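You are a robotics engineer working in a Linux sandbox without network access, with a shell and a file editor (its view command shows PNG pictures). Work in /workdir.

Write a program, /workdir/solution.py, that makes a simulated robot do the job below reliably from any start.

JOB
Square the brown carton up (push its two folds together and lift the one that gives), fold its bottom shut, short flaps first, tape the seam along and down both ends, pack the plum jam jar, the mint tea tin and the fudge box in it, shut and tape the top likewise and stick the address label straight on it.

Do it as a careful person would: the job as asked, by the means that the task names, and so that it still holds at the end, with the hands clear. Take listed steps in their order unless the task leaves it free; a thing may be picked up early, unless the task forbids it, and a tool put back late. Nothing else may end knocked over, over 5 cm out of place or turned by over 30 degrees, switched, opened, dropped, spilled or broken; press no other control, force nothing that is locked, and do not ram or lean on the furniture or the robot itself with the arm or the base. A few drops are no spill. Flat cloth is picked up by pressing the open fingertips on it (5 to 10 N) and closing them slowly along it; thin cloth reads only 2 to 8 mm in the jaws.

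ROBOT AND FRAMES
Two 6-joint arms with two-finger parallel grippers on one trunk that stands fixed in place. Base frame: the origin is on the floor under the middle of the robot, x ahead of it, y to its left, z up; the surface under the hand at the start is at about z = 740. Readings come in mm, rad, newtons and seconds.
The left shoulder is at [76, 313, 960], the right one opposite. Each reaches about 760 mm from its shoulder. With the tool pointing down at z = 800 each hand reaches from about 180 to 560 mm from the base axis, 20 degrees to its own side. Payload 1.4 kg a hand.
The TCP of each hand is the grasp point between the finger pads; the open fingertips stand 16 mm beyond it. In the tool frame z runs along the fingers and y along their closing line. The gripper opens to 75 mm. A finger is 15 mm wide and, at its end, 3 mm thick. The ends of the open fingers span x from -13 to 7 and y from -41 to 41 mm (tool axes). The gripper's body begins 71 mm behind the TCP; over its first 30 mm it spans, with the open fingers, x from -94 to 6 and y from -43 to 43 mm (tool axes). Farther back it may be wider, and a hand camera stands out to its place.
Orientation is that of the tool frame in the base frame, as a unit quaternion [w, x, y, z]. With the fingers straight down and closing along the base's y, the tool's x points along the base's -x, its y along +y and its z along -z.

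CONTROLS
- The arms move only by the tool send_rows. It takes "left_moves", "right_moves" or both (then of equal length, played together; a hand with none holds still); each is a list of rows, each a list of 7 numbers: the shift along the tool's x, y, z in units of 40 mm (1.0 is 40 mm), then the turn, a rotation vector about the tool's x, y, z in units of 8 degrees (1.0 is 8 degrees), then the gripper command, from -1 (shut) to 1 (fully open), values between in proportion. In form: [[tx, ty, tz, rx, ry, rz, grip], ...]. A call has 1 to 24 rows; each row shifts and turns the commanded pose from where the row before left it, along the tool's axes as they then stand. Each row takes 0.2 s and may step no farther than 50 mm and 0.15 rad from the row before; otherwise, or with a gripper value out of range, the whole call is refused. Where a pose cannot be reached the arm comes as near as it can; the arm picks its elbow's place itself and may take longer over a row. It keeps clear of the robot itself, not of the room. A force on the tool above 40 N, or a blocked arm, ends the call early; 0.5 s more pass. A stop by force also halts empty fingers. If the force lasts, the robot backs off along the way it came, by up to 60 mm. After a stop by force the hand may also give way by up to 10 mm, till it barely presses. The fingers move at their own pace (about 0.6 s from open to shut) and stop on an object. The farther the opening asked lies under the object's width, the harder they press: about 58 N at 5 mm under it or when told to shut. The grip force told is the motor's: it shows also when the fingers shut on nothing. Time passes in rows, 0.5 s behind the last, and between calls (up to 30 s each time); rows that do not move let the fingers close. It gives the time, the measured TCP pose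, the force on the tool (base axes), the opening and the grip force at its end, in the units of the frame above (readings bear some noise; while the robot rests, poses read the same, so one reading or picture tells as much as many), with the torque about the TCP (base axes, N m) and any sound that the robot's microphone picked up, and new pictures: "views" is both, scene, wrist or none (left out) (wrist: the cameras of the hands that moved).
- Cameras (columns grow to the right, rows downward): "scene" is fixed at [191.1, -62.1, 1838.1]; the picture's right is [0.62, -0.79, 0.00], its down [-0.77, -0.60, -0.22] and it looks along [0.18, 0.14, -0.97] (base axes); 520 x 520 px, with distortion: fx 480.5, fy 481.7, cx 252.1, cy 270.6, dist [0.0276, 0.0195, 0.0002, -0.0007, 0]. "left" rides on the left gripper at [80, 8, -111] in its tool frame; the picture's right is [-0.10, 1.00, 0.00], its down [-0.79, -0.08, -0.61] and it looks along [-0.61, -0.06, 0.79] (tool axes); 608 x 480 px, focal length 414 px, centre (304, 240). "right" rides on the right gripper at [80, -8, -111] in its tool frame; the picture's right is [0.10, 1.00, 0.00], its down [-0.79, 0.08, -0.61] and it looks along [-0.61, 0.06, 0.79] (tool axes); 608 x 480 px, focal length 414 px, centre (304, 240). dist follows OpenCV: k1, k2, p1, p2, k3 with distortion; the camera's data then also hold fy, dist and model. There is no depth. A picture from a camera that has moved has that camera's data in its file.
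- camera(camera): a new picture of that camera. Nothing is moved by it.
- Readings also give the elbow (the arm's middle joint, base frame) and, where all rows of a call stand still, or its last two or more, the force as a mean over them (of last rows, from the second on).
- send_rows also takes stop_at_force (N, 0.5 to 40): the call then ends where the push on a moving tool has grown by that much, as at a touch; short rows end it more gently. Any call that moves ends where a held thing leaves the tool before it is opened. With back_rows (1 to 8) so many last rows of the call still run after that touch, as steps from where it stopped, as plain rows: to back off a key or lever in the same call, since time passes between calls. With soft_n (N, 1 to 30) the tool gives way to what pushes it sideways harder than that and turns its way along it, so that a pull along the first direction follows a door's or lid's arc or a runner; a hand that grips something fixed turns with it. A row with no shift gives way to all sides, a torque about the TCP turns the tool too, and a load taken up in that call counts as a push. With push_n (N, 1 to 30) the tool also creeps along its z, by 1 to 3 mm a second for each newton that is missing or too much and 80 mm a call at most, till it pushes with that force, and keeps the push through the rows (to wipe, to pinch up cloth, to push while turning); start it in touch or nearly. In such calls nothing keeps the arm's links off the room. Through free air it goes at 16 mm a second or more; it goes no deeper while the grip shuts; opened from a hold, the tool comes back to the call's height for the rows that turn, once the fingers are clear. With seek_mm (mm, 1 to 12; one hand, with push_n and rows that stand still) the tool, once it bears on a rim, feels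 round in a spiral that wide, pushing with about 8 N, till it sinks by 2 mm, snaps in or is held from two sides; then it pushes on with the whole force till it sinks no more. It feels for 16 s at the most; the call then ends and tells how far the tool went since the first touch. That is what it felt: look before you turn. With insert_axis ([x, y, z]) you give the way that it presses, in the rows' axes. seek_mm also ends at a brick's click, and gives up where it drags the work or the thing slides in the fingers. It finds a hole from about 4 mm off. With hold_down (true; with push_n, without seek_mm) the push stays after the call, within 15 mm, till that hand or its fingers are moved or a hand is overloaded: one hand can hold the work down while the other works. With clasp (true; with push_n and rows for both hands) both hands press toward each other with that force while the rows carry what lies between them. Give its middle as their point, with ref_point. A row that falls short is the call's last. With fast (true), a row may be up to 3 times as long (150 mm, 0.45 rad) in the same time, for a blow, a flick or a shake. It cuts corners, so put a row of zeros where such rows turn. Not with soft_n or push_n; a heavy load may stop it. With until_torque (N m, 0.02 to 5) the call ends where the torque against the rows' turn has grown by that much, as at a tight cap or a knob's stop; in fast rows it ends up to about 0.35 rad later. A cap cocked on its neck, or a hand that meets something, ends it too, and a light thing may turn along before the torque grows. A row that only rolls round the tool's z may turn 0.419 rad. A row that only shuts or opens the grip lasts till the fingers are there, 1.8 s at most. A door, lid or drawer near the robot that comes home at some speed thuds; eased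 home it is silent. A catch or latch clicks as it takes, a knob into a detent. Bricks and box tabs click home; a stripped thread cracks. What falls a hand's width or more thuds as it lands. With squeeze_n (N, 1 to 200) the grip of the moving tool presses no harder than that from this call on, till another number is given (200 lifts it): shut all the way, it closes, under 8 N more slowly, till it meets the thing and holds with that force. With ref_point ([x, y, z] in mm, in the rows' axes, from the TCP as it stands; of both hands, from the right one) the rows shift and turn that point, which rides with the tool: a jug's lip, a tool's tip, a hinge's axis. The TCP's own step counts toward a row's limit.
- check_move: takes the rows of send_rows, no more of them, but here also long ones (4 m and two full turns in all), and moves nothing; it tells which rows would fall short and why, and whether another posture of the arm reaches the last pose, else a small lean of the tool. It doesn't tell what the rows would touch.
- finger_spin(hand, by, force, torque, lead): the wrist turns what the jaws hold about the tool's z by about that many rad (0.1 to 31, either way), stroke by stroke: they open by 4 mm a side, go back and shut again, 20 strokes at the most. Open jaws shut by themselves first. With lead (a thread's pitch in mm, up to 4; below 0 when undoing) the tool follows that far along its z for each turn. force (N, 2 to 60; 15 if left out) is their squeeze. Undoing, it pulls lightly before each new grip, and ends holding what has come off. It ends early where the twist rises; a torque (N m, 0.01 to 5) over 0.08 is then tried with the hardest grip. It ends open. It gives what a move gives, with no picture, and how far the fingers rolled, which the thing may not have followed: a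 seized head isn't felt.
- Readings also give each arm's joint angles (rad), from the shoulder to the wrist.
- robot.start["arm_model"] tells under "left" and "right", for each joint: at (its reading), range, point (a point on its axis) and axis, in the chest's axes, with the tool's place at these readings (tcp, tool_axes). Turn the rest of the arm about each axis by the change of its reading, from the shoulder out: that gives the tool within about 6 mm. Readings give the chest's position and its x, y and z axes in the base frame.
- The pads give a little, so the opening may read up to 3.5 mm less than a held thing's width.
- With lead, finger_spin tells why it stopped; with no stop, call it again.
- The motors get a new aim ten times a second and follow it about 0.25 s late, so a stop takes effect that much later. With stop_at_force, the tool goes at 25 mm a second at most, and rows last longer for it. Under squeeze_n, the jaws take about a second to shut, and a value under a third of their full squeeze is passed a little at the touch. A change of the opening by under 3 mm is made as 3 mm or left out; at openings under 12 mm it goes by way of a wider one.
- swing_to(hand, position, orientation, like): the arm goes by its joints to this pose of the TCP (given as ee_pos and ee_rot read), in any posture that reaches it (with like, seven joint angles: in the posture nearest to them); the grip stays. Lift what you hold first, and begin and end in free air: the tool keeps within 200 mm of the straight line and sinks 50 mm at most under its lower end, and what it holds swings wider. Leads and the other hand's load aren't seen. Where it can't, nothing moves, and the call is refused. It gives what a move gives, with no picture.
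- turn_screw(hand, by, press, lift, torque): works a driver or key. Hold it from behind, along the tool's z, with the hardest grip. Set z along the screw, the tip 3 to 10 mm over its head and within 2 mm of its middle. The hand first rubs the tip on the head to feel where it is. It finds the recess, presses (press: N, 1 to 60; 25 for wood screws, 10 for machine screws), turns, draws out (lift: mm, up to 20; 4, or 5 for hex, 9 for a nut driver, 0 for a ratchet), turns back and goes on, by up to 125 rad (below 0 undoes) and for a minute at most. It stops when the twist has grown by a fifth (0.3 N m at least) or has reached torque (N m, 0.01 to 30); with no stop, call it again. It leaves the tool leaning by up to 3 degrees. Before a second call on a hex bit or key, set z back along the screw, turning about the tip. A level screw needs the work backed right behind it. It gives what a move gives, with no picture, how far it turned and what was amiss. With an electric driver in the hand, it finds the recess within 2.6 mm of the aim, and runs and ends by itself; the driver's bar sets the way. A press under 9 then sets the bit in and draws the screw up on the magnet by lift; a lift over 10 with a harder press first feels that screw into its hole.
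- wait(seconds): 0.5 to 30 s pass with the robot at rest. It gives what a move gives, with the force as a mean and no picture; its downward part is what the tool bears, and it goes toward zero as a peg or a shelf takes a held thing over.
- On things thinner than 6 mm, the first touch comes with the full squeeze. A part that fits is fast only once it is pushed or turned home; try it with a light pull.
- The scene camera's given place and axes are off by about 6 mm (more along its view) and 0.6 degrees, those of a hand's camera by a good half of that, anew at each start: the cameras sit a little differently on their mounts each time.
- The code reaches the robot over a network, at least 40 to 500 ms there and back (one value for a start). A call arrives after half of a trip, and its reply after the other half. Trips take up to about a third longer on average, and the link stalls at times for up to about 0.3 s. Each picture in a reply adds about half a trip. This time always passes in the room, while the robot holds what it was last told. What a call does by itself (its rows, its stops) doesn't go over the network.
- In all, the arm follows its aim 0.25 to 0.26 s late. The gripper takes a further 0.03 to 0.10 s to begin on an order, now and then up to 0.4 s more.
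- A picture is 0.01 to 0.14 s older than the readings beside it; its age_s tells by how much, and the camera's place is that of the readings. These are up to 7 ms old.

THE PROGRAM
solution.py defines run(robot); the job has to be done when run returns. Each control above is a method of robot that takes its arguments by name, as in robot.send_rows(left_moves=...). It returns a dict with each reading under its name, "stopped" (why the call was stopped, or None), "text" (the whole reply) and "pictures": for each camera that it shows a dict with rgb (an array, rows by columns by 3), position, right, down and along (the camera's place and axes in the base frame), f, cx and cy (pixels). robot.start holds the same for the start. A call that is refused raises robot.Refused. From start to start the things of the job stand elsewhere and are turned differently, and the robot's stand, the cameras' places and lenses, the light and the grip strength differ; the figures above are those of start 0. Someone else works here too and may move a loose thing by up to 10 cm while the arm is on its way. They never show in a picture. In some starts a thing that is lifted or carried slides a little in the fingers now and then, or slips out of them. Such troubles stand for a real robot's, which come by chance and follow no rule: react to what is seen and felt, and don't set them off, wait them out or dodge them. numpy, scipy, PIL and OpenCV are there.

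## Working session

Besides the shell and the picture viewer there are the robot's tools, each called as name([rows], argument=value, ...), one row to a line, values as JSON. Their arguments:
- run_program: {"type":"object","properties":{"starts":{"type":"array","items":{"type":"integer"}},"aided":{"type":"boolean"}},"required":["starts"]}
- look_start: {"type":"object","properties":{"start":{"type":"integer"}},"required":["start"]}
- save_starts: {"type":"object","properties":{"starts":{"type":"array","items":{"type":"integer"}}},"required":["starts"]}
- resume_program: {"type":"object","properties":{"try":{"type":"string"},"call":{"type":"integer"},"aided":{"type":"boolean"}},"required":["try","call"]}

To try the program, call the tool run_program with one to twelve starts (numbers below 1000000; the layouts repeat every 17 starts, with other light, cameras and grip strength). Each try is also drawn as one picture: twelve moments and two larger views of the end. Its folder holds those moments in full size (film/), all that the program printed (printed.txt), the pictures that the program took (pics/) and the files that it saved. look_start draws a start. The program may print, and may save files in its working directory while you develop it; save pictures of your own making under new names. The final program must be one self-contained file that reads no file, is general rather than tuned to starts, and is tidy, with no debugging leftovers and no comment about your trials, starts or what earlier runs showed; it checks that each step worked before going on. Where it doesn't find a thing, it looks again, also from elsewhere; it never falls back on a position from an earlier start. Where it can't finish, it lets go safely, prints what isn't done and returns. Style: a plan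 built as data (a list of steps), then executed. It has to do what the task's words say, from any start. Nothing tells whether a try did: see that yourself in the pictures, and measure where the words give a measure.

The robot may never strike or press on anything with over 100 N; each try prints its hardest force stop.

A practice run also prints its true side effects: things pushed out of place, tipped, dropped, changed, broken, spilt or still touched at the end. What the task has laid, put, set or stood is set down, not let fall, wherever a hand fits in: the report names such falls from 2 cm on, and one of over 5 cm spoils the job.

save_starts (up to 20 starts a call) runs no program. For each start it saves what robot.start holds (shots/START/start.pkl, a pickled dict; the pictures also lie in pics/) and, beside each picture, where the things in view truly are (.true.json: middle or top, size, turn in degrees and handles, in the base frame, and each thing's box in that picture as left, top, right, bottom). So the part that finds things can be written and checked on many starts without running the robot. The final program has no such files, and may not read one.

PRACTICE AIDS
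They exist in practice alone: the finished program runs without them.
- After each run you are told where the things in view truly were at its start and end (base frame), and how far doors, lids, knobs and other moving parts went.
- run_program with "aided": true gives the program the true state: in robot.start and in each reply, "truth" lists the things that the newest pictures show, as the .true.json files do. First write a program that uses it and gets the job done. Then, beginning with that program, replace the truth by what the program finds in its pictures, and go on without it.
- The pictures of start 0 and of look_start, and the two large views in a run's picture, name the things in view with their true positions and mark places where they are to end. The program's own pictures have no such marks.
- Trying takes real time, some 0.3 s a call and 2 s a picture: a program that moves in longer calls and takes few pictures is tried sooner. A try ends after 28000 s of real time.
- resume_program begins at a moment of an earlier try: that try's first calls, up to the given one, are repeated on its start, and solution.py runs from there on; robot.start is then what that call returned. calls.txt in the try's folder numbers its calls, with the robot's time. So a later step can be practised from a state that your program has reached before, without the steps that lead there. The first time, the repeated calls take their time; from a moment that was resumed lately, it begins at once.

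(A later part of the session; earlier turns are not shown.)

View /tmp/m.png

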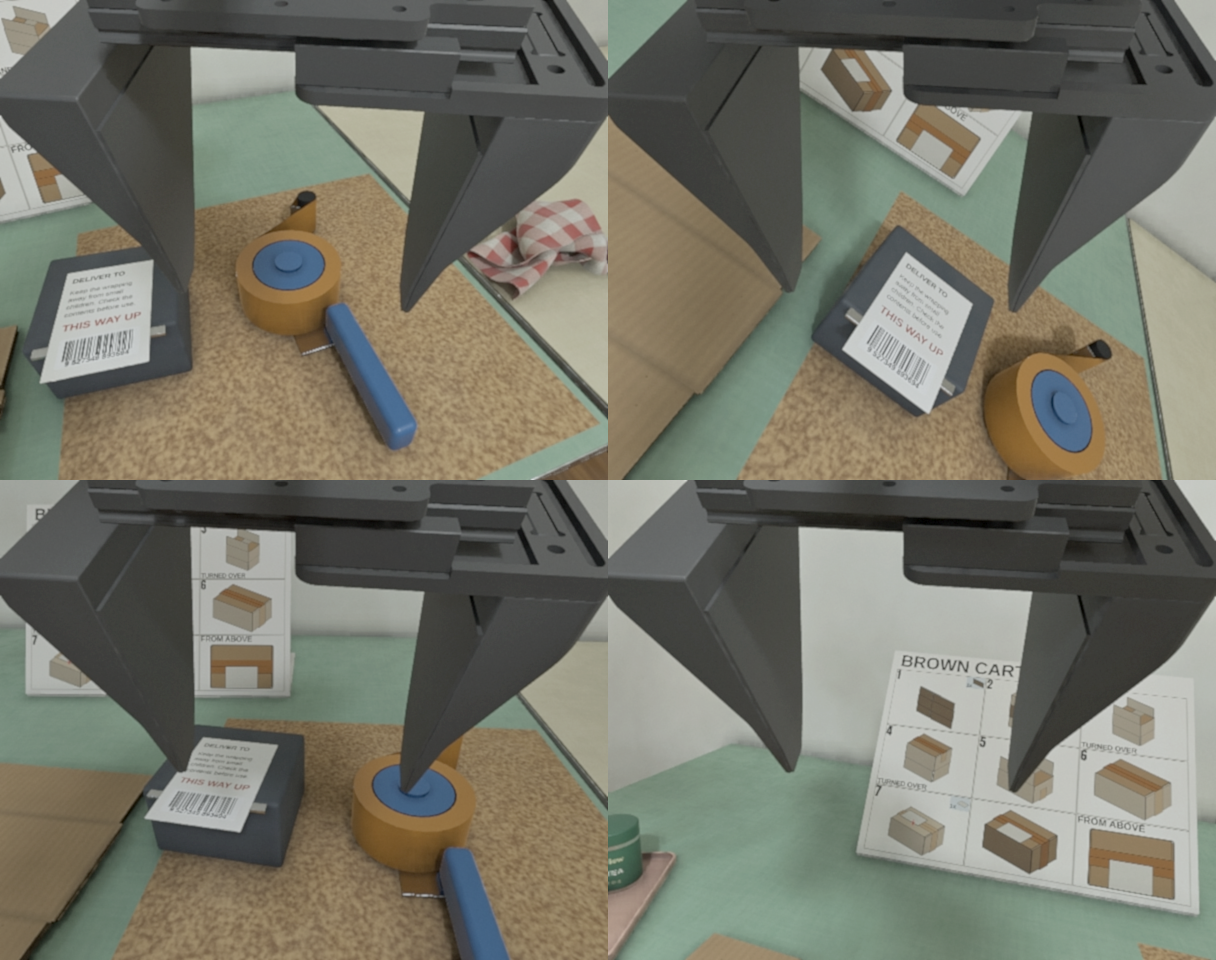

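```bash
cd /workdir && ls && wc -l src/*.py exp/dev.py exp/aid.py && cat src/kin.py src/cam.py
```

```text
__pycache__
exp
old
pics
runs
shots
solution.py
src
start0
tools
  265 src/arm.py
  166 src/body.py
  119 src/calib.py
   55 src/cam.py
   43 src/carton.py
   82 src/fit.py
  211 src/kin.py
  159 src/square.py
   35 src/survey.py
   71 exp/dev.py
   49 exp/aid.py
 1255 total
import contextlib
import itertools

import cv2
import numpy as np
from scipy.optimize import least_squares
from scipy.spatial.transform import Rotation

# ---------------------------------------------------------------- geometry (mm, degrees)

X, Y, Z = np.eye(3)
HANDS = ("left", "right")
OTHER = {"left": "right", "right": "left"}
FINGERS_DOWN = np.diag([-1.0, 1.0, -1.0])


class Failed(Exception):
    """A step could not be done."""


class Blocked(Failed):
    """No free way was found; nothing has moved."""


def vec(*a):
    return np.array(a, float)


def norm(v):
    return np.linalg.norm(v, axis=-1)


def unit(v):
    v = np.asarray(v, float)
    return v / norm(v)[..., None]


def sin(deg):
    return np.sin(np.radians(deg))


def cos(deg):
    return np.cos(np.radians(deg))


def bearing(v):
    return np.degrees(np.arctan2(v[1], v[0]))


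def wrap(deg, period=360.0):
    return (deg + period / 2) % period - period / 2


def about(k, rad):
    """Rotation matrices about the k-th axis."""
    c, s = np.cos(rad), np.sin(rad)
    i, j = (k + 1) % 3, (k + 2) % 3
    R = np.zeros(np.shape(rad) + (3, 3))
    R[..., k, k] = 1
    R[..., i, i] = R[..., j, j] = c
    R[..., i, j], R[..., j, i] = -s, s
    return R


def rx(deg):
    return about(0, np.radians(deg))


def ry(deg):
    return about(1, np.radians(deg))


def rz(deg):
    return about(2, np.radians(deg))


def rotvec(R):
    return np.degrees(Rotation.from_matrix(R).as_rotvec())


def from_rotvec(deg):
    return Rotation.from_rotvec(np.radians(deg)).as_matrix()


def pose(p=(0, 0, 0), R=np.eye(3)):
    p = np.asarray(p, float)
    T = np.zeros(np.broadcast_shapes(p.shape[:-1], R.shape[:-2]) + (4, 4))
    T[..., :3, :3], T[..., :3, 3], T[..., 3, 3] = R, p, 1
    return T


def flat(x, y, yaw=0.0, z=0.0):
    return pose(np.stack(np.broadcast_arrays(x, y, z), -1), rz(yaw))


def inv(T):
    return np.linalg.inv(T)


def apply(T, p):
    return np.asarray(p, float) @ T[:3, :3].T + T[:3, 3]


def shifted(T, d):
    return pose(T[..., :3, 3] + d, T[..., :3, :3])


def blend(A, B, s):
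    return pose(A[:3, 3] * (1 - s) + B[:3, 3] * s,
                A[:3, :3] @ from_rotvec(s * rotvec(A[:3, :3].T @ B[:3, :3])))


def gap(A, B):
    """Distance and angle between two poses."""
    return norm(A[:3, 3] - B[:3, 3]), norm(rotvec(A[:3, :3].T @ B[:3, :3]))


def turned(R):
    return pose((0, 0, 0), R)


def axes_zx(z, x):
    z = unit(z)
    x = unit(x - z * np.sum(x * z, -1, keepdims=True))
    return np.stack([x, np.cross(z, x), z], -1)


def down(yaw=0.0, lean=0.0, roll=0.0):
    """Fingers down; lean swings the tips towards yaw, roll turns the hand about its fingers."""
    return rz(yaw) @ ry(-np.asarray(lean)) @ rz(roll) @ FINGERS_DOWN


def grid(*values):
    """All combinations of the values, one array for each."""
    return np.array(list(itertools.product(*values)), float).T


# ---------------------------------------------------------------- arm model (joints in rad)

SIDE = {"left": -1.0, "right": 1.0}
LOW = vec(-2.583, -1.536, 0.035, -1.536, 0.035, -2.059)
HIGH = vec(3.019, 2.059, 3.054, 1.536, 3.107, 2.059)
STIFFNESS = vec(80, 80, 80, 10, 10, 10)
UPPER, FORE, FORE_UP, WRIST, REACH, CRANK = 264.0, 245.0, 60.0, 74.0, 166.3, 44.0
TOOL_AT_ZERO = np.column_stack([-Z, Y, X])
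BASE_SHIFT = {hand: np.zeros(3) for hand in HANDS}  # set by the calibration


def arm_base(hand):
    return vec(60.0, -300.0 * SIDE[hand], 960.0) + BASE_SHIFT[hand]


def chain(hand, q):
    """Tool pose, a point on each joint's axis, and each axis."""
    s, q = SIDE[hand], np.moveaxis(q, -1, 0)
    R1 = about(2, s * q[0])
    shoulder = arm_base(hand) + R1 @ (20.0 * X)
    elbow = shoulder + R1 @ about(1, q[1]) @ (UPPER * Z)
    pitch = q[1] + q[2] - np.pi / 2
    wrist = elbow + R1 @ about(1, pitch) @ vec(FORE, 0, FORE_UP)
    R4 = R1 @ about(1, pitch + q[3])
    centre = wrist + R4 @ (WRIST * X)
    R = R4 @ about(2, -s * (q[4] - np.pi / 2)) @ about(0, s * q[5]) @ TOOL_AT_ZERO
    across = R1[..., 1]
    points = np.stack([0 * centre + arm_base(hand), shoulder, elbow, wrist, centre, centre], -2)
    axes = np.stack([s * R1[..., 2], across, across, across, -s * R4[..., 2], s * R[..., 2]], -2)
    return pose(centre + R @ vec(CRANK, 0, REACH), R), points, axes


def fk(hand, q):
    return chain(hand, q)[0]


def ik(hand, T):
    """Joint angles of the elbow-up posture; beyond reach the elbow comes out straight."""
    s, R = SIDE[hand], T[..., :3, :3]
    w = T[..., :3, 3] - R @ vec(CRANK, 0, REACH) - arm_base(hand)
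    a = np.arctan2(w[..., 1], w[..., 0])
    M = about(2, -a) @ R @ TOOL_AT_ZERO.T
    pitch = np.arctan2(-M[..., 2, 0], M[..., 0, 0])
    pitch = pitch + 2 * np.pi * (pitch < -np.pi / 2)
    r = norm(w[..., :2]) - 20.0 - WRIST * np.cos(pitch)
    h = w[..., 2] + WRIST * np.sin(pitch)
    d, fore = np.hypot(r, h), np.hypot(FORE, FORE_UP)
    q2 = np.arctan2(r, h) - np.arccos(np.clip((UPPER**2 + d * d - fore**2) / (2 * UPPER * d), -1, 1))
    q3 = np.arccos(np.clip((d * d - UPPER**2 - fore**2) / (2 * UPPER * fore), -1, 1)) + np.arctan2(FORE_UP, FORE)
    return np.stack([s * a, q2, q3, pitch - q2 - q3 + np.pi / 2,
                     np.pi / 2 - s * np.arcsin(np.clip(M[..., 1, 0], -1, 1)),
                     s * np.arctan2(-M[..., 1, 2], M[..., 1, 1])], -1)


def margin(q):
    """How far the joints stand inside their ranges and the arm's stretch."""
    return np.minimum(np.minimum(q - LOW, HIGH - q).min(-1), q[..., 2] - 0.45)


def torques(hand, q, force, point):
    _, p, a = chain(hand, q)
    lever = (np.asarray(point)[..., None, :] - p) / 1000.0
    return np.sum(a * np.cross(lever, np.asarray(force)[..., None, :]), -1)


def give(hand, T, direction):
    """By how many mm the fingertips yield to a newton."""
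    return 1000 * np.sum(torques(hand, ik(hand, T), direction, T[..., :3, 3]) ** 2 / STIFFNESS, -1)


def loaded(hand, T, force, point=(-3.0, 0.0, 16.0)):
    """The aim with which the soft arm stands at T while it exerts force at a point of the tool."""
    q = ik(hand, T)
    return fk(hand, q + torques(hand, q, force, T[..., :3, :3] @ point + T[..., :3, 3]) / STIFFNESS)

# ---------------------------------------------------------------- cameras


JAW_OUTLINE = ((8, 18, 3), (-12, 18, 3), (8, -52, 24), (-96, -52, 24))


class View:
    """One picture with the camera that took it."""

    def __init__(self, pic):
        self.rgb = np.asarray(pic["rgb"])
        self.K = np.array([[pic["f"], 0, pic["cx"]], [0, pic.get("fy", pic["f"]), pic["cy"]], [0, 0, 1.0]])
        self.dist = np.array(pic.get("dist", np.zeros(5)), float)
        u, _, vt = np.linalg.svd(np.column_stack([pic["right"], pic["down"], pic["along"]]))
        self.T = pose(pic["position"], u @ vt)
        self.hand, self.covers = None, []

    def free_mask(self, pad=4.0):
        """255 where the hand's own gripper does not show."""
        mask = np.full(self.rgb.shape[:2], 255, np.uint8)
        if not self.hand:
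            return mask
        for s in (1, -1):
            corners = [(x, s * (self.opening / 2 + y), z) for x, z, thick in JAW_OUTLINE for y in (-pad, thick + pad)]
            c = apply(inv(self.held), corners) + vec(0, -pad, 0)
            px = c[:, :2] / c[:, 2:] * self.K[0, 0] + self.K[:2, 2]
            cv2.fillConvexPoly(mask, cv2.convexHull(px.astype(np.int32)), 0)
        mask[-105:] = 0
        return mask

    def project(self, pts):
        c = apply(inv(self.T), pts)
        z = np.maximum(c[..., 2], 1.0)
        x, y = c[..., 0] / z, c[..., 1] / z
        k1, k2, p1, p2, k3 = self.dist
        r2 = np.minimum(x * x + y * y, 1.5)
        g = 1 + r2 * (k1 + r2 * (k2 + r2 * k3))
        xd = x * g + 2 * p1 * x * y + p2 * (r2 + 2 * x * x)
        yd = y * g + p1 * (r2 + 2 * y * y) + 2 * p2 * x * y
        return np.stack([self.K[0, 0] * xd + self.K[0, 2] - 0.5, self.K[1, 1] * yd + self.K[1, 2] - 0.5], -1)

    def rays(self, px):
        px = np.asarray(px, float)
        n = cv2.undistortPoints((px + 0.5).reshape(-1, 1, 2), self.K, self.dist).reshape(px.shape)
        return np.concatenate([n, np.ones(px.shape[:-1] + (1,))], -1) @ self.T[:3, :3].T

    def on_level(self, px, z):
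        d = self.rays(px)
        return self.T[:3, 3] + d * ((z - self.T[2, 3]) / d[..., 2])[..., None]

    def sample(self, pts, img=None, border=0):
        px = self.project(pts).astype(np.float32)
        return cv2.remap(self.rgb if img is None else img, px[..., 0], px[..., 1], cv2.INTER_LINEAR,
                         borderValue=border)
```

```bash
cd /workdir && cat src/body.py src/arm.py
```

```text
# ---------------------------------------------------------------- shapes and clearance

TABLE = 740.0
OPEN = 75.0
TIP = vec(-3.0, 0.0, 16.0)
TOE = vec(5.0, 0.0, 15.0)  # the corner of the fingers' ends on the camera's side
FINGERTIP = np.array([  # x, y beyond the pad, z, radius
    [-10, 1.5, 13, 3], [4, 1.5, 13, 3], [-15, 3, 4, 4], [-6, 3, 4, 4], [3, 3, 4, 4]], float)
FINGER = np.array([
    [-22, 5, -7, 6], [-11, 5, -7, 6], [1, 5, -7, 6], [-33, 8, -21, 8], [-17, 8, -21, 8], [-1, 8, -21, 8],
    [-50, 10, -37, 10], [-27, 10, -37, 10], [-3, 10, -37, 10], [-86, 12, -54, 13], [-60, 12, -54, 13],
    [-33, 12, -54, 13], [-6, 12, -54, 13]], float)
PALM = np.array([[x, y, -72, 15] for x in (-83, -46, -9) for y in (-31, 0, 31)]
                + [[-84, 0, -94, 16], [-44, 0, -105, 31], [-44, 0, -135, 31], [-44, 0, -168, 31]]
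                + [[x, 0, -118, 7] for x in (0, 20, 40, 60)] + [[86, 0, -115, 22]], float)
N_TIP, N_FINGER = 2 * len(FINGERTIP), 2 * (len(FINGERTIP) + len(FINGER))
LINK_RADII = vec(38, 36, 30, 36, 36, 32, 32, 34, 38, 42, 48, 40, 40, 50, 50)
NOTHING = np.zeros((0, 4))


YAW, LEAN, TWIST = grid(range(-180, 180, 15), range(0, 91, 10), range(-180, 180, 20))
YAW, LEAN, TWIST = (a[(LEAN > 0) | (YAW == 0)] for a in (YAW, LEAN, TWIST))
ATTITUDES = down(YAW, LEAN, TWIST - YAW)


def tip_at(p, R):
    """The tool pose that puts the middle of the fingers' ends at p."""
    return pose(np.asarray(p, float) - R @ TIP, R)


def overhang(normal, R):
    """How far the corners of the shut fingers' ends stand out against a surface's normal."""
    return np.sum(np.abs(np.sum(R * normal[..., None], -2)) * vec(9, 3, 0), -1, keepdims=True)


def touch_at(p, normal, R):
    """The tool pose in which the shut fingers' ends just touch a surface at p."""
    return tip_at(p + normal * overhang(normal, R), R)


def toes(p, towards, slant, lean, side):
    """Poses with the toe at p, the fingers' flat slanting towards a direction, and the fingers leaning across it."""
    R = axes_zx(towards * sin(slant)[:, None] - Z * cos(slant)[:, None], side[:, None] * np.cross(Z, towards)) @ ry(-lean)
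    return pose(p - R @ TOE, R)


def hand_balls(opening):
    jaws = [(part + vec(0, opening / 2, 0, 0)) * vec(1, s, 1, 1) for part in (FINGERTIP, FINGER) for s in (1, -1)]
    return np.vstack(jaws + [PALM])


def placed(T, balls):
    p = balls[:, :3] @ np.swapaxes(T[..., :3, :3], -1, -2) + T[..., None, :3, 3]
    return np.concatenate([p, np.broadcast_to(balls[:, 3:], p.shape[:-1] + (1,))], -1)


def body(hand, q, opening, load=NOTHING):
    """Spheres round the fingertips, the fingers, the hand, the arm and the load, in this order."""
    T, p, a = chain(hand, q)
    p, a = np.moveaxis(p, -2, 0), np.moveaxis(a, -2, 0)
    ahead = -SIDE[hand] * a[4]
    pts = [p[4] + ahead * 50, p[4] + ahead * 72, (p[3] + p[4]) / 2, p[3] + a[3] * 15, p[3] - a[3] * 15]
    pts += [p[3] + (p[2] - p[3]) * s for s in (0.15, 0.32, 0.5, 0.7, 0.85, 1.0)]
    pts += [p[2] + (p[1] - p[2]) * s for s in (0.3, 0.6, 1.0)] + [p[0] - 40 * Z]
    pts = np.stack(pts, -2)
    links = np.concatenate([pts, np.broadcast_to(LINK_RADII[:, None], pts.shape[:-1] + (1,))], -1)
    return np.concatenate([placed(T, hand_balls(opening)), links, placed(T, load)], -2)


class Box:
    def __init__(self, T, size):
        self.T, self.half = T, np.asarray(size, float) / 2

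    def distance(self, balls):
        d = np.abs((balls[..., :3] - self.T[:3, 3]) @ self.T[:3, :3]) - self.half
        return (norm(np.maximum(d, 0)) + np.minimum(d.max(-1), 0) - balls[..., 3]).min(-1)

    def hides(self, points, eye):
        start, d = apply(inv(self.T), points), (eye - points) @ self.T[:3, :3] + 1e-9
        near, far = np.sort([(-self.half - start) / d, (self.half - start) / d], 0)
        return np.maximum(near.max(-1), 3 / norm(d)) < np.minimum(far.min(-1), 1)


class Balls:
    def __init__(self, balls):
        self.balls = balls

    def distance(self, balls):
        a, b = balls[..., :3], self.balls[:, :3]
        squared = np.sum(a * a, -1)[..., None] + np.sum(b * b, -1) - 2 * a @ b.T
        return ((np.sqrt(np.maximum(squared, 0)) - self.balls[:, 3]).min(-1) - balls[..., 3]).min(-1)

    def hides(self, points, eye):
        d, centres = unit(points - eye), self.balls[:, :3] - eye
        depth = np.clip(d @ centres.T, 0, norm(points - eye)[:, None] - 3)
        return (norm(centres - depth[..., None] * d[:, None]) < self.balls[:, 3]).any(-1)


class Chest(Box):
    """The plate that carries the arms; their own mounts do not count against it."""

    def __init__(self):
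        super().__init__(pose((59, 0, 860)), (238, 840, 72))

    def distance(self, balls):
        return super().distance(balls + (balls[..., 3:] == LINK_RADII[-1]) * vec(0, 0, 500, 0))


def standing(T, size, foot=TABLE):
    """A box that stands where T does."""
    return Box(pose((T[0, 3], T[1, 3], foot + size[2] / 2), T[:3, :3]), size)


def clearance(balls, shapes):
    return np.min([s.distance(balls) for s in shapes] + [np.full(balls.shape[:-2], 999.0)], 0)


LATTICE = grid(np.linspace(-1, 1, 7), (-1, 1), np.linspace(-1, 1, 4)).T
CHEST = Chest()
TABLETOP = Box(pose((500, 0, TABLE - 100)), (3000, 3000, 200))


# ---------------------------------------------------------------- paths

def between(a, b, step=0.04):
    return np.linspace(a, b, int(np.abs(b - a).max() / step) + 2)


def find_path(start, goal, room, rng):
    """Joint waypoints from start to goal; room tells for postures how much clearance they have to spare."""
    ends = np.minimum(room(np.array([start, goal])), 0) - 1.5

    def free(a, b):
        q = between(a, b)
        allowed = [slack * np.clip(1.5 - np.abs(q - end).max(1) / 0.25, 0, 1) for end, slack in zip((start, goal), ends)]
        return np.all(room(q) >= np.minimum(*allowed))

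    trees = [[(start, None)], [(goal, None)]]
    path = [start, goal] if free(start, goal) else None
    for n in range(2500):
        if path:
            break
        grown, far = trees[n % 2], trees[1 - n % 2]
        aim = start + (goal - start) * rng.random() + rng.normal(0, 0.25 + n / 1500, 6) - vec(0, 0.2, 0.1, 0, 0, 0)
        near = min(grown, key=lambda node: norm(node[0] - aim))
        aim = near[0] + (aim - near[0]) * min(1, rng.uniform(0.15, 0.9) / norm(aim - near[0]))
        aim = np.clip(aim, np.maximum(LOW, vec(-9, -9, 0.5, -9, -9, -9)) + 0.12, HIGH - 0.12)
        if not free(near[0], aim):
            continue
        grown.append((aim, near))
        meet = min(far, key=lambda node: norm(node[0] - aim))
        if free(aim, meet[0]):
            halves = [[], []]
            for half, node in zip(halves, (grown[-1], meet)[::-1 if n % 2 else 1]):
                while node:
                    half.append(node[0])
                    node = node[1]
            path = halves[0][::-1] + halves[1]
    if not path:
        raise Blocked("no free way for the arm")
    short = [path[0]]
    while len(path) > 1:
        path = path[next((k for k in range(len(path) - 1, 1, -1) if free(path[0], path[k])), 1):]
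        short.append(path[0])
    return short

# ---------------------------------------------------------------- moving the arms

FRICTION_LAG = np.radians([0.25, 0.55, 0.54, 0.45, 0.42, 0.32])
ROWS_PER_CALL = 24
CAMERA_PLACE = vec(80, 0, -111)
SIGHT_ANGLE = 21.0


class Arm:
    """One arm. Its aim and pose are true ones; its command is in terms of the motors' readings."""

    def __init__(self, hand, reply):
        self.hand = hand
        self.offset = np.zeros(6)
        self.mount = np.eye(4)
        self.trim = np.zeros(6)
        self.opening = OPEN
        self.load = NOTHING
        self.read(reply)
        self.halt()

    def read(self, reply):
        self.reading = np.array(reply[self.hand + "_joint angles"])[[0, 1, 3, 4, 5, 6]]
        self.width = reply[self.hand + "_grip_width"]

    def halt(self):
        """After a stop the command is about where the arm stands."""
        self.command, self.aim, self.unsure = fk(self.hand, self.reading), self.pose, True
        self.heading = np.zeros(6)

    def recalibrate(self, offset, mount, shift):
        aim, command = ik(self.hand, self.aim) - self.offset, ik(self.hand, self.command)
        self.offset, self.mount, BASE_SHIFT[self.hand] = offset, mount, shift
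        self.aim, self.command = fk(self.hand, aim + offset), fk(self.hand, command)

    @property
    def q(self):
        return self.reading + self.offset

    @property
    def pose(self):
        return fk(self.hand, self.q)

    @property
    def tip(self):
        return apply(self.pose, TIP)

    def balls(self):
        return body(self.hand, self.q, self.width, self.load)

    def effort(self, point=TIP):
        """The force that the arm exerts at a point of the tool, from how far it trails its aim."""
        arms = np.array([torques(self.hand, self.q, f, apply(self.pose, point)) for f in np.eye(3)]).T
        weight = 1 / (STIFFNESS * FRICTION_LAG)
        lag = ik(self.hand, self.aim) - self.q
        return np.linalg.lstsq(arms * weight[:, None], lag * STIFFNESS * weight, rcond=None)[0]

    def learn(self, share):
        """In free air, take a share of what the joints fall short into the coming commands."""
        self.trim = np.clip(self.trim + share * (ik(self.hand, self.aim) - self.q), -0.06, 0.06)

    def rows(self, aims):
        """The rows that lead through the aims, leaning against the joints' friction."""
        rows = []
        for T in aims:
            q = ik(self.hand, T)
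            self.heading = np.clip(self.heading + (q - ik(self.hand, self.aim)) / 0.0015, -1, 1)
            order = q - self.offset + self.heading * FRICTION_LAG + self.trim
            command = fk(self.hand, np.clip(order, LOW + 0.01, HIGH - 0.01))
            D = inv(self.command) @ command
            rows.append([*(D[:3, 3] / 40).tolist(), *(rotvec(D[:3, :3]) / 8).tolist(), 2 * self.opening / OPEN - 1])
            self.command, self.aim = command, T
        return rows


class Body:
    """Both arms, the cameras, and what is known to stand in the way."""

    def __init__(self, robot):
        self.robot = robot
        self.arms = {h: Arm(h, robot.start) for h in HANDS}
        self.things = {"table": [TABLETOP]}
        self.rng = np.random.default_rng(0)
        self.worth = 0.0

    def call(self, name, **args):
        reply = getattr(self.robot, name)(**args)
        if "left_joint angles" in reply:
            for arm in self.arms.values():
                arm.read(reply)
        return reply

    def shapes(self, but=()):
        return [CHEST] + [s for name, parts in self.things.items() if name not in but for s in parts]

    def move(self, step=25.0, turn=6.0, hold=0, opening=None, squeeze=None, **paths):
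        """Lead one hand or both straight through their poses."""
        paths = {h: np.reshape(p, (-1, 4, 4)) for h, p in paths.items()}
        aims = {h: [self.arms[h].aim] for h in paths}
        for k in range(len(next(iter(paths.values())))):
            n = int(max(np.max(gap(aims[h][-1], paths[h][k]) / vec(step, turn)) for h in paths) - 1e-3) + 1
            for h in paths:
                aims[h] += [blend(aims[h][-1], paths[h][k], i / n) for i in range(1, n + 1)]
        for h in paths:
            aims[h] = aims[h][1:] + aims[h][-1:] * hold
            if margin(ik(h, np.array(aims[h]))).min() < -0.1:
                raise Failed(f"the {h} arm cannot reach")
            if opening is not None:
                self.arms[h].opening = opening
        extra = {"squeeze_n": squeeze} if squeeze else {}
        for first in range(0, len(aims[h]), ROWS_PER_CALL):
            rows = {h + "_moves": self.arms[h].rows(aims[h][first:first + ROWS_PER_CALL]) for h in paths}
            reply = self.call("send_rows", **rows, **extra)
            if reply["stopped"]:
                for h in paths:
                    self.arms[h].halt()
                raise Failed(reply["stopped"])

    def grip(self, hand, opening, squeeze=200):
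        self.move(opening=opening, squeeze=squeeze, hold=1, **{hand: self.arms[hand].aim})
        return self.arms[hand].width

    def ease(self, **goals):
        """In free air, go in stages, each of which makes up for what the one before fell short."""
        starts = {h: self.arms[h].aim for h in goals}
        for share in (0.45, 0.75, 1):
            self.move(step=10, hold=1, **{h: blend(starts[h], T, share) for h, T in goals.items()})
            for h in goals:
                self.arms[h].learn(0.7)

    def swing(self, hand, q):
        """Go by the joints, which also makes the command exactly known."""
        arm = self.arms[hand]
        order = np.clip(q - arm.offset, LOW + 0.05, HIGH - 0.05)
        T = fk(hand, order)
        self.call("swing_to", hand=hand, position=(T[:3, 3] - BASE_SHIFT[hand]).tolist(),
                  like=np.insert(order, 2, 0).tolist(),
                  orientation=np.roll(Rotation.from_matrix(T[:3, :3]).as_quat(), 1).tolist())
        arm.command, arm.aim, arm.unsure = T, fk(hand, order + arm.offset), False

    def room(self, hand, q, opening, but=(), touching=(), holding=(), load=None, other=None, also=None):
        """The clearance of postures from the things and the other arm.

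        The fingertips may be touching some things, the fingers holding some; also lists further shapes for each pose.
        """
        balls = body(hand, q, opening, self.arms[hand].load if load is None else load)
        shapes = self.shapes((*but, *touching, *holding))
        if "arm" not in but:
            shapes.append(Balls((self.arms[OTHER[hand]].balls() if other is None else other) + vec(0, 0, 0, 8)))
        near = balls + np.where(np.arange(balls.shape[-2]) < N_FINGER, -9.0, 0.0)[:, None] * vec(0, 0, 0, 1)
        near[..., :N_TIP, 3] = -99
        room = np.minimum(clearance(balls, shapes), clearance(near, [s for n in touching for s in self.things[n]]))
        room = np.minimum(room, clearance(balls[..., N_FINGER:, :], [s for n in holding for s in self.things[n]]))
        for k, shapes in enumerate(also or ()):
            room[..., k] = np.minimum(room[..., k], clearance(near[..., k, :, :], shapes))
        return room

    def travel(self, hand, T, opening=None, but=(), step=40.0):
        """Go to a pose by a free way."""
        arm = self.arms[hand]
        widths = {arm.width, arm.width if opening is None else opening}
        start = ik(hand, arm.aim)
        path = find_path(start, ik(hand, T),
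                         lambda q: np.min([self.room(hand, q, w, but) for w in widths], 0) - 18, self.rng)
        q = np.vstack([between(a, b, 0.02)[1:] for a, b in zip(path, path[1:])])
        poses, aims = fk(hand, q), [arm.aim]
        for A, B in zip(poses, poses[1:]):
            if np.max(gap(aims[-1], B) / vec(step, step / 6)) > 1:
                aims.append(A)
        self.move(step=42, turn=7, hold=1, opening=opening, **{hand: aims[1:] + [T]})
        if not arm.unsure:
            arm.learn(0.6)
        elif self.room(hand, arm.q, arm.width) > 15:
            self.swing(hand, ik(hand, T))

    def look(self, hand):
        """A picture of a hand's camera, placed where the camera truly is."""
        arm = self.arms[hand]
        view = View(self.call("camera", camera=hand)["pictures"][hand])
        view.hand, view.reading, view.opening = hand, arm.reading, arm.width
        view.held = inv(shifted(fk(hand, arm.reading), -BASE_SHIFT[hand])) @ view.T
        view.T = arm.pose @ view.held @ arm.mount
        view.covers = [Balls(self.arms[OTHER[hand]].balls() + vec(0, 0, 0, 5))]
        return view

    def choose(self, hand, paths, opening, cost=0.0, want=15.0, **near):
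        """Of the paths (options by poses) the one that the arm does with most to spare, and its worth.

        The worth is 0 less the cost where there is plenty of reach and room, and under -5 where either is lacking.
        """
        q = ik(hand, paths)
        reach = margin(q).min(-1)
        hope = np.minimum(reach, 0.3) / 0.3 - 1 - cost - 10 * (reach < 0.09)
        order, best = np.argsort(-hope), (None, -np.inf)
        for part in np.array_split(order, len(order) * q.shape[1] // 600 + 1):
            if hope[part[0]] <= best[1]:
                break
            room = self.room(hand, q[part], opening, **near).min(-1)
            worth = hope[part] + 2 * np.minimum(room, want) / want - 2 - 5 * (room < 0)
            best = max(best, (part[worth.argmax()], worth.max()), key=lambda option: option[1])
        return best

    def best(self, hand, paths, *args, **how):
        k, worth = self.choose(hand, paths, *args, **how)
        if worth < -5:
            raise Failed(f"no room or reach for the {hand} hand")
        self.worth += worth
        return paths[k]

    def best_place(self, places, plan, enough=12):
        """Of the first places for which a plan can be made, the one where the arms have most to spare."""
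        rated = []
        for place in places:
            self.worth = 0.0
            with contextlib.suppress(Failed):
                plan(place)
                rated.append((self.worth, place))
            if len(rated) == enough:
                break
        if not rated:
            raise Failed("no place on the table with room to work")
        return max(rated, key=lambda option: option[0])[1]

    def feel_down(self, **poses):
        """Set the fingertips down from above their poses; gives the poses at the height where they landed."""
        self.ease(**{h: shifted(T, 8 * Z) for h, T in poses.items()})
        self.move(step=4, hold=1, **{h: [T, loaded(h, shifted(T, -2 * Z), -2.5 * Z, TOE)] for h, T in poses.items()})
        return {h: shifted(T, Z * (apply(self.arms[h].pose, TOE) - apply(T, TOE))) for h, T in poses.items()}

    def look_at(self, hand, target, distance, yaw=None, dip=55.0, roll=0.0, opening=OPEN, but=()):
        """A picture of the target from about that far, looking along yaw and down by dip."""
        if yaw is None:
            yaw = bearing(target - arm_base(hand))
        far, turn, tilt, twist = grid((0.85, 1, 1.2), range(-60, 61, 15), range(-24, 25, 12), range(-60, 61, 30))
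        R = down(yaw + turn, 90 - dip - tilt, roll + twist) @ ry(SIGHT_ANGLE)
        sight = down(yaw + turn, 90 - dip - tilt)[:, :, 2]
        eye = target - sight * (distance * far)[:, None]
        poses = pose(eye - R @ CAMERA_PLACE, R)
        line = np.linspace(eye, target, 8, axis=1)[:, :-1]
        hidden = Balls(self.arms[OTHER[hand]].balls()).distance(np.concatenate([line, line[..., :1] * 0 + 50], -1)) < 0
        cost = np.abs(turn) / 90 + np.abs(tilt) / 50 + np.abs(twist) / 100 + 2 * np.abs(far - 1) + 2 * hidden
        T, = self.best(hand, poses[:, None], opening, cost, want=35, but=but)
        self.travel(hand, T, opening, but)
        return self.look(hand)

    def reach(self, poses, opening=None):
        """Bring both hands to their poses, first the one whose way is free."""
        try:
            for hand, T in poses.items():
                self.travel(hand, T, opening)
        except Blocked:
            for hand, T in reversed(poses.items()):
                self.travel(hand, T, opening)

    def need_room(self, boxes, spare, but=()):
        points = np.vstack([apply(b.T, LATTICE * b.half) for b in boxes])
        room = clearance(np.c_[points, np.zeros(len(points))], self.shapes(("table", "carton", *but)))
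        if room < spare:
            raise Failed("no room for the carton")
        self.worth += min(room, 40) / 40 - 1

    def need_table(self, *points):
        if min(cv2.pointPolygonTest(self.table, (p[0], p[1]), True) for p in points) < 12:
            raise Failed("too near the table's edge")
```

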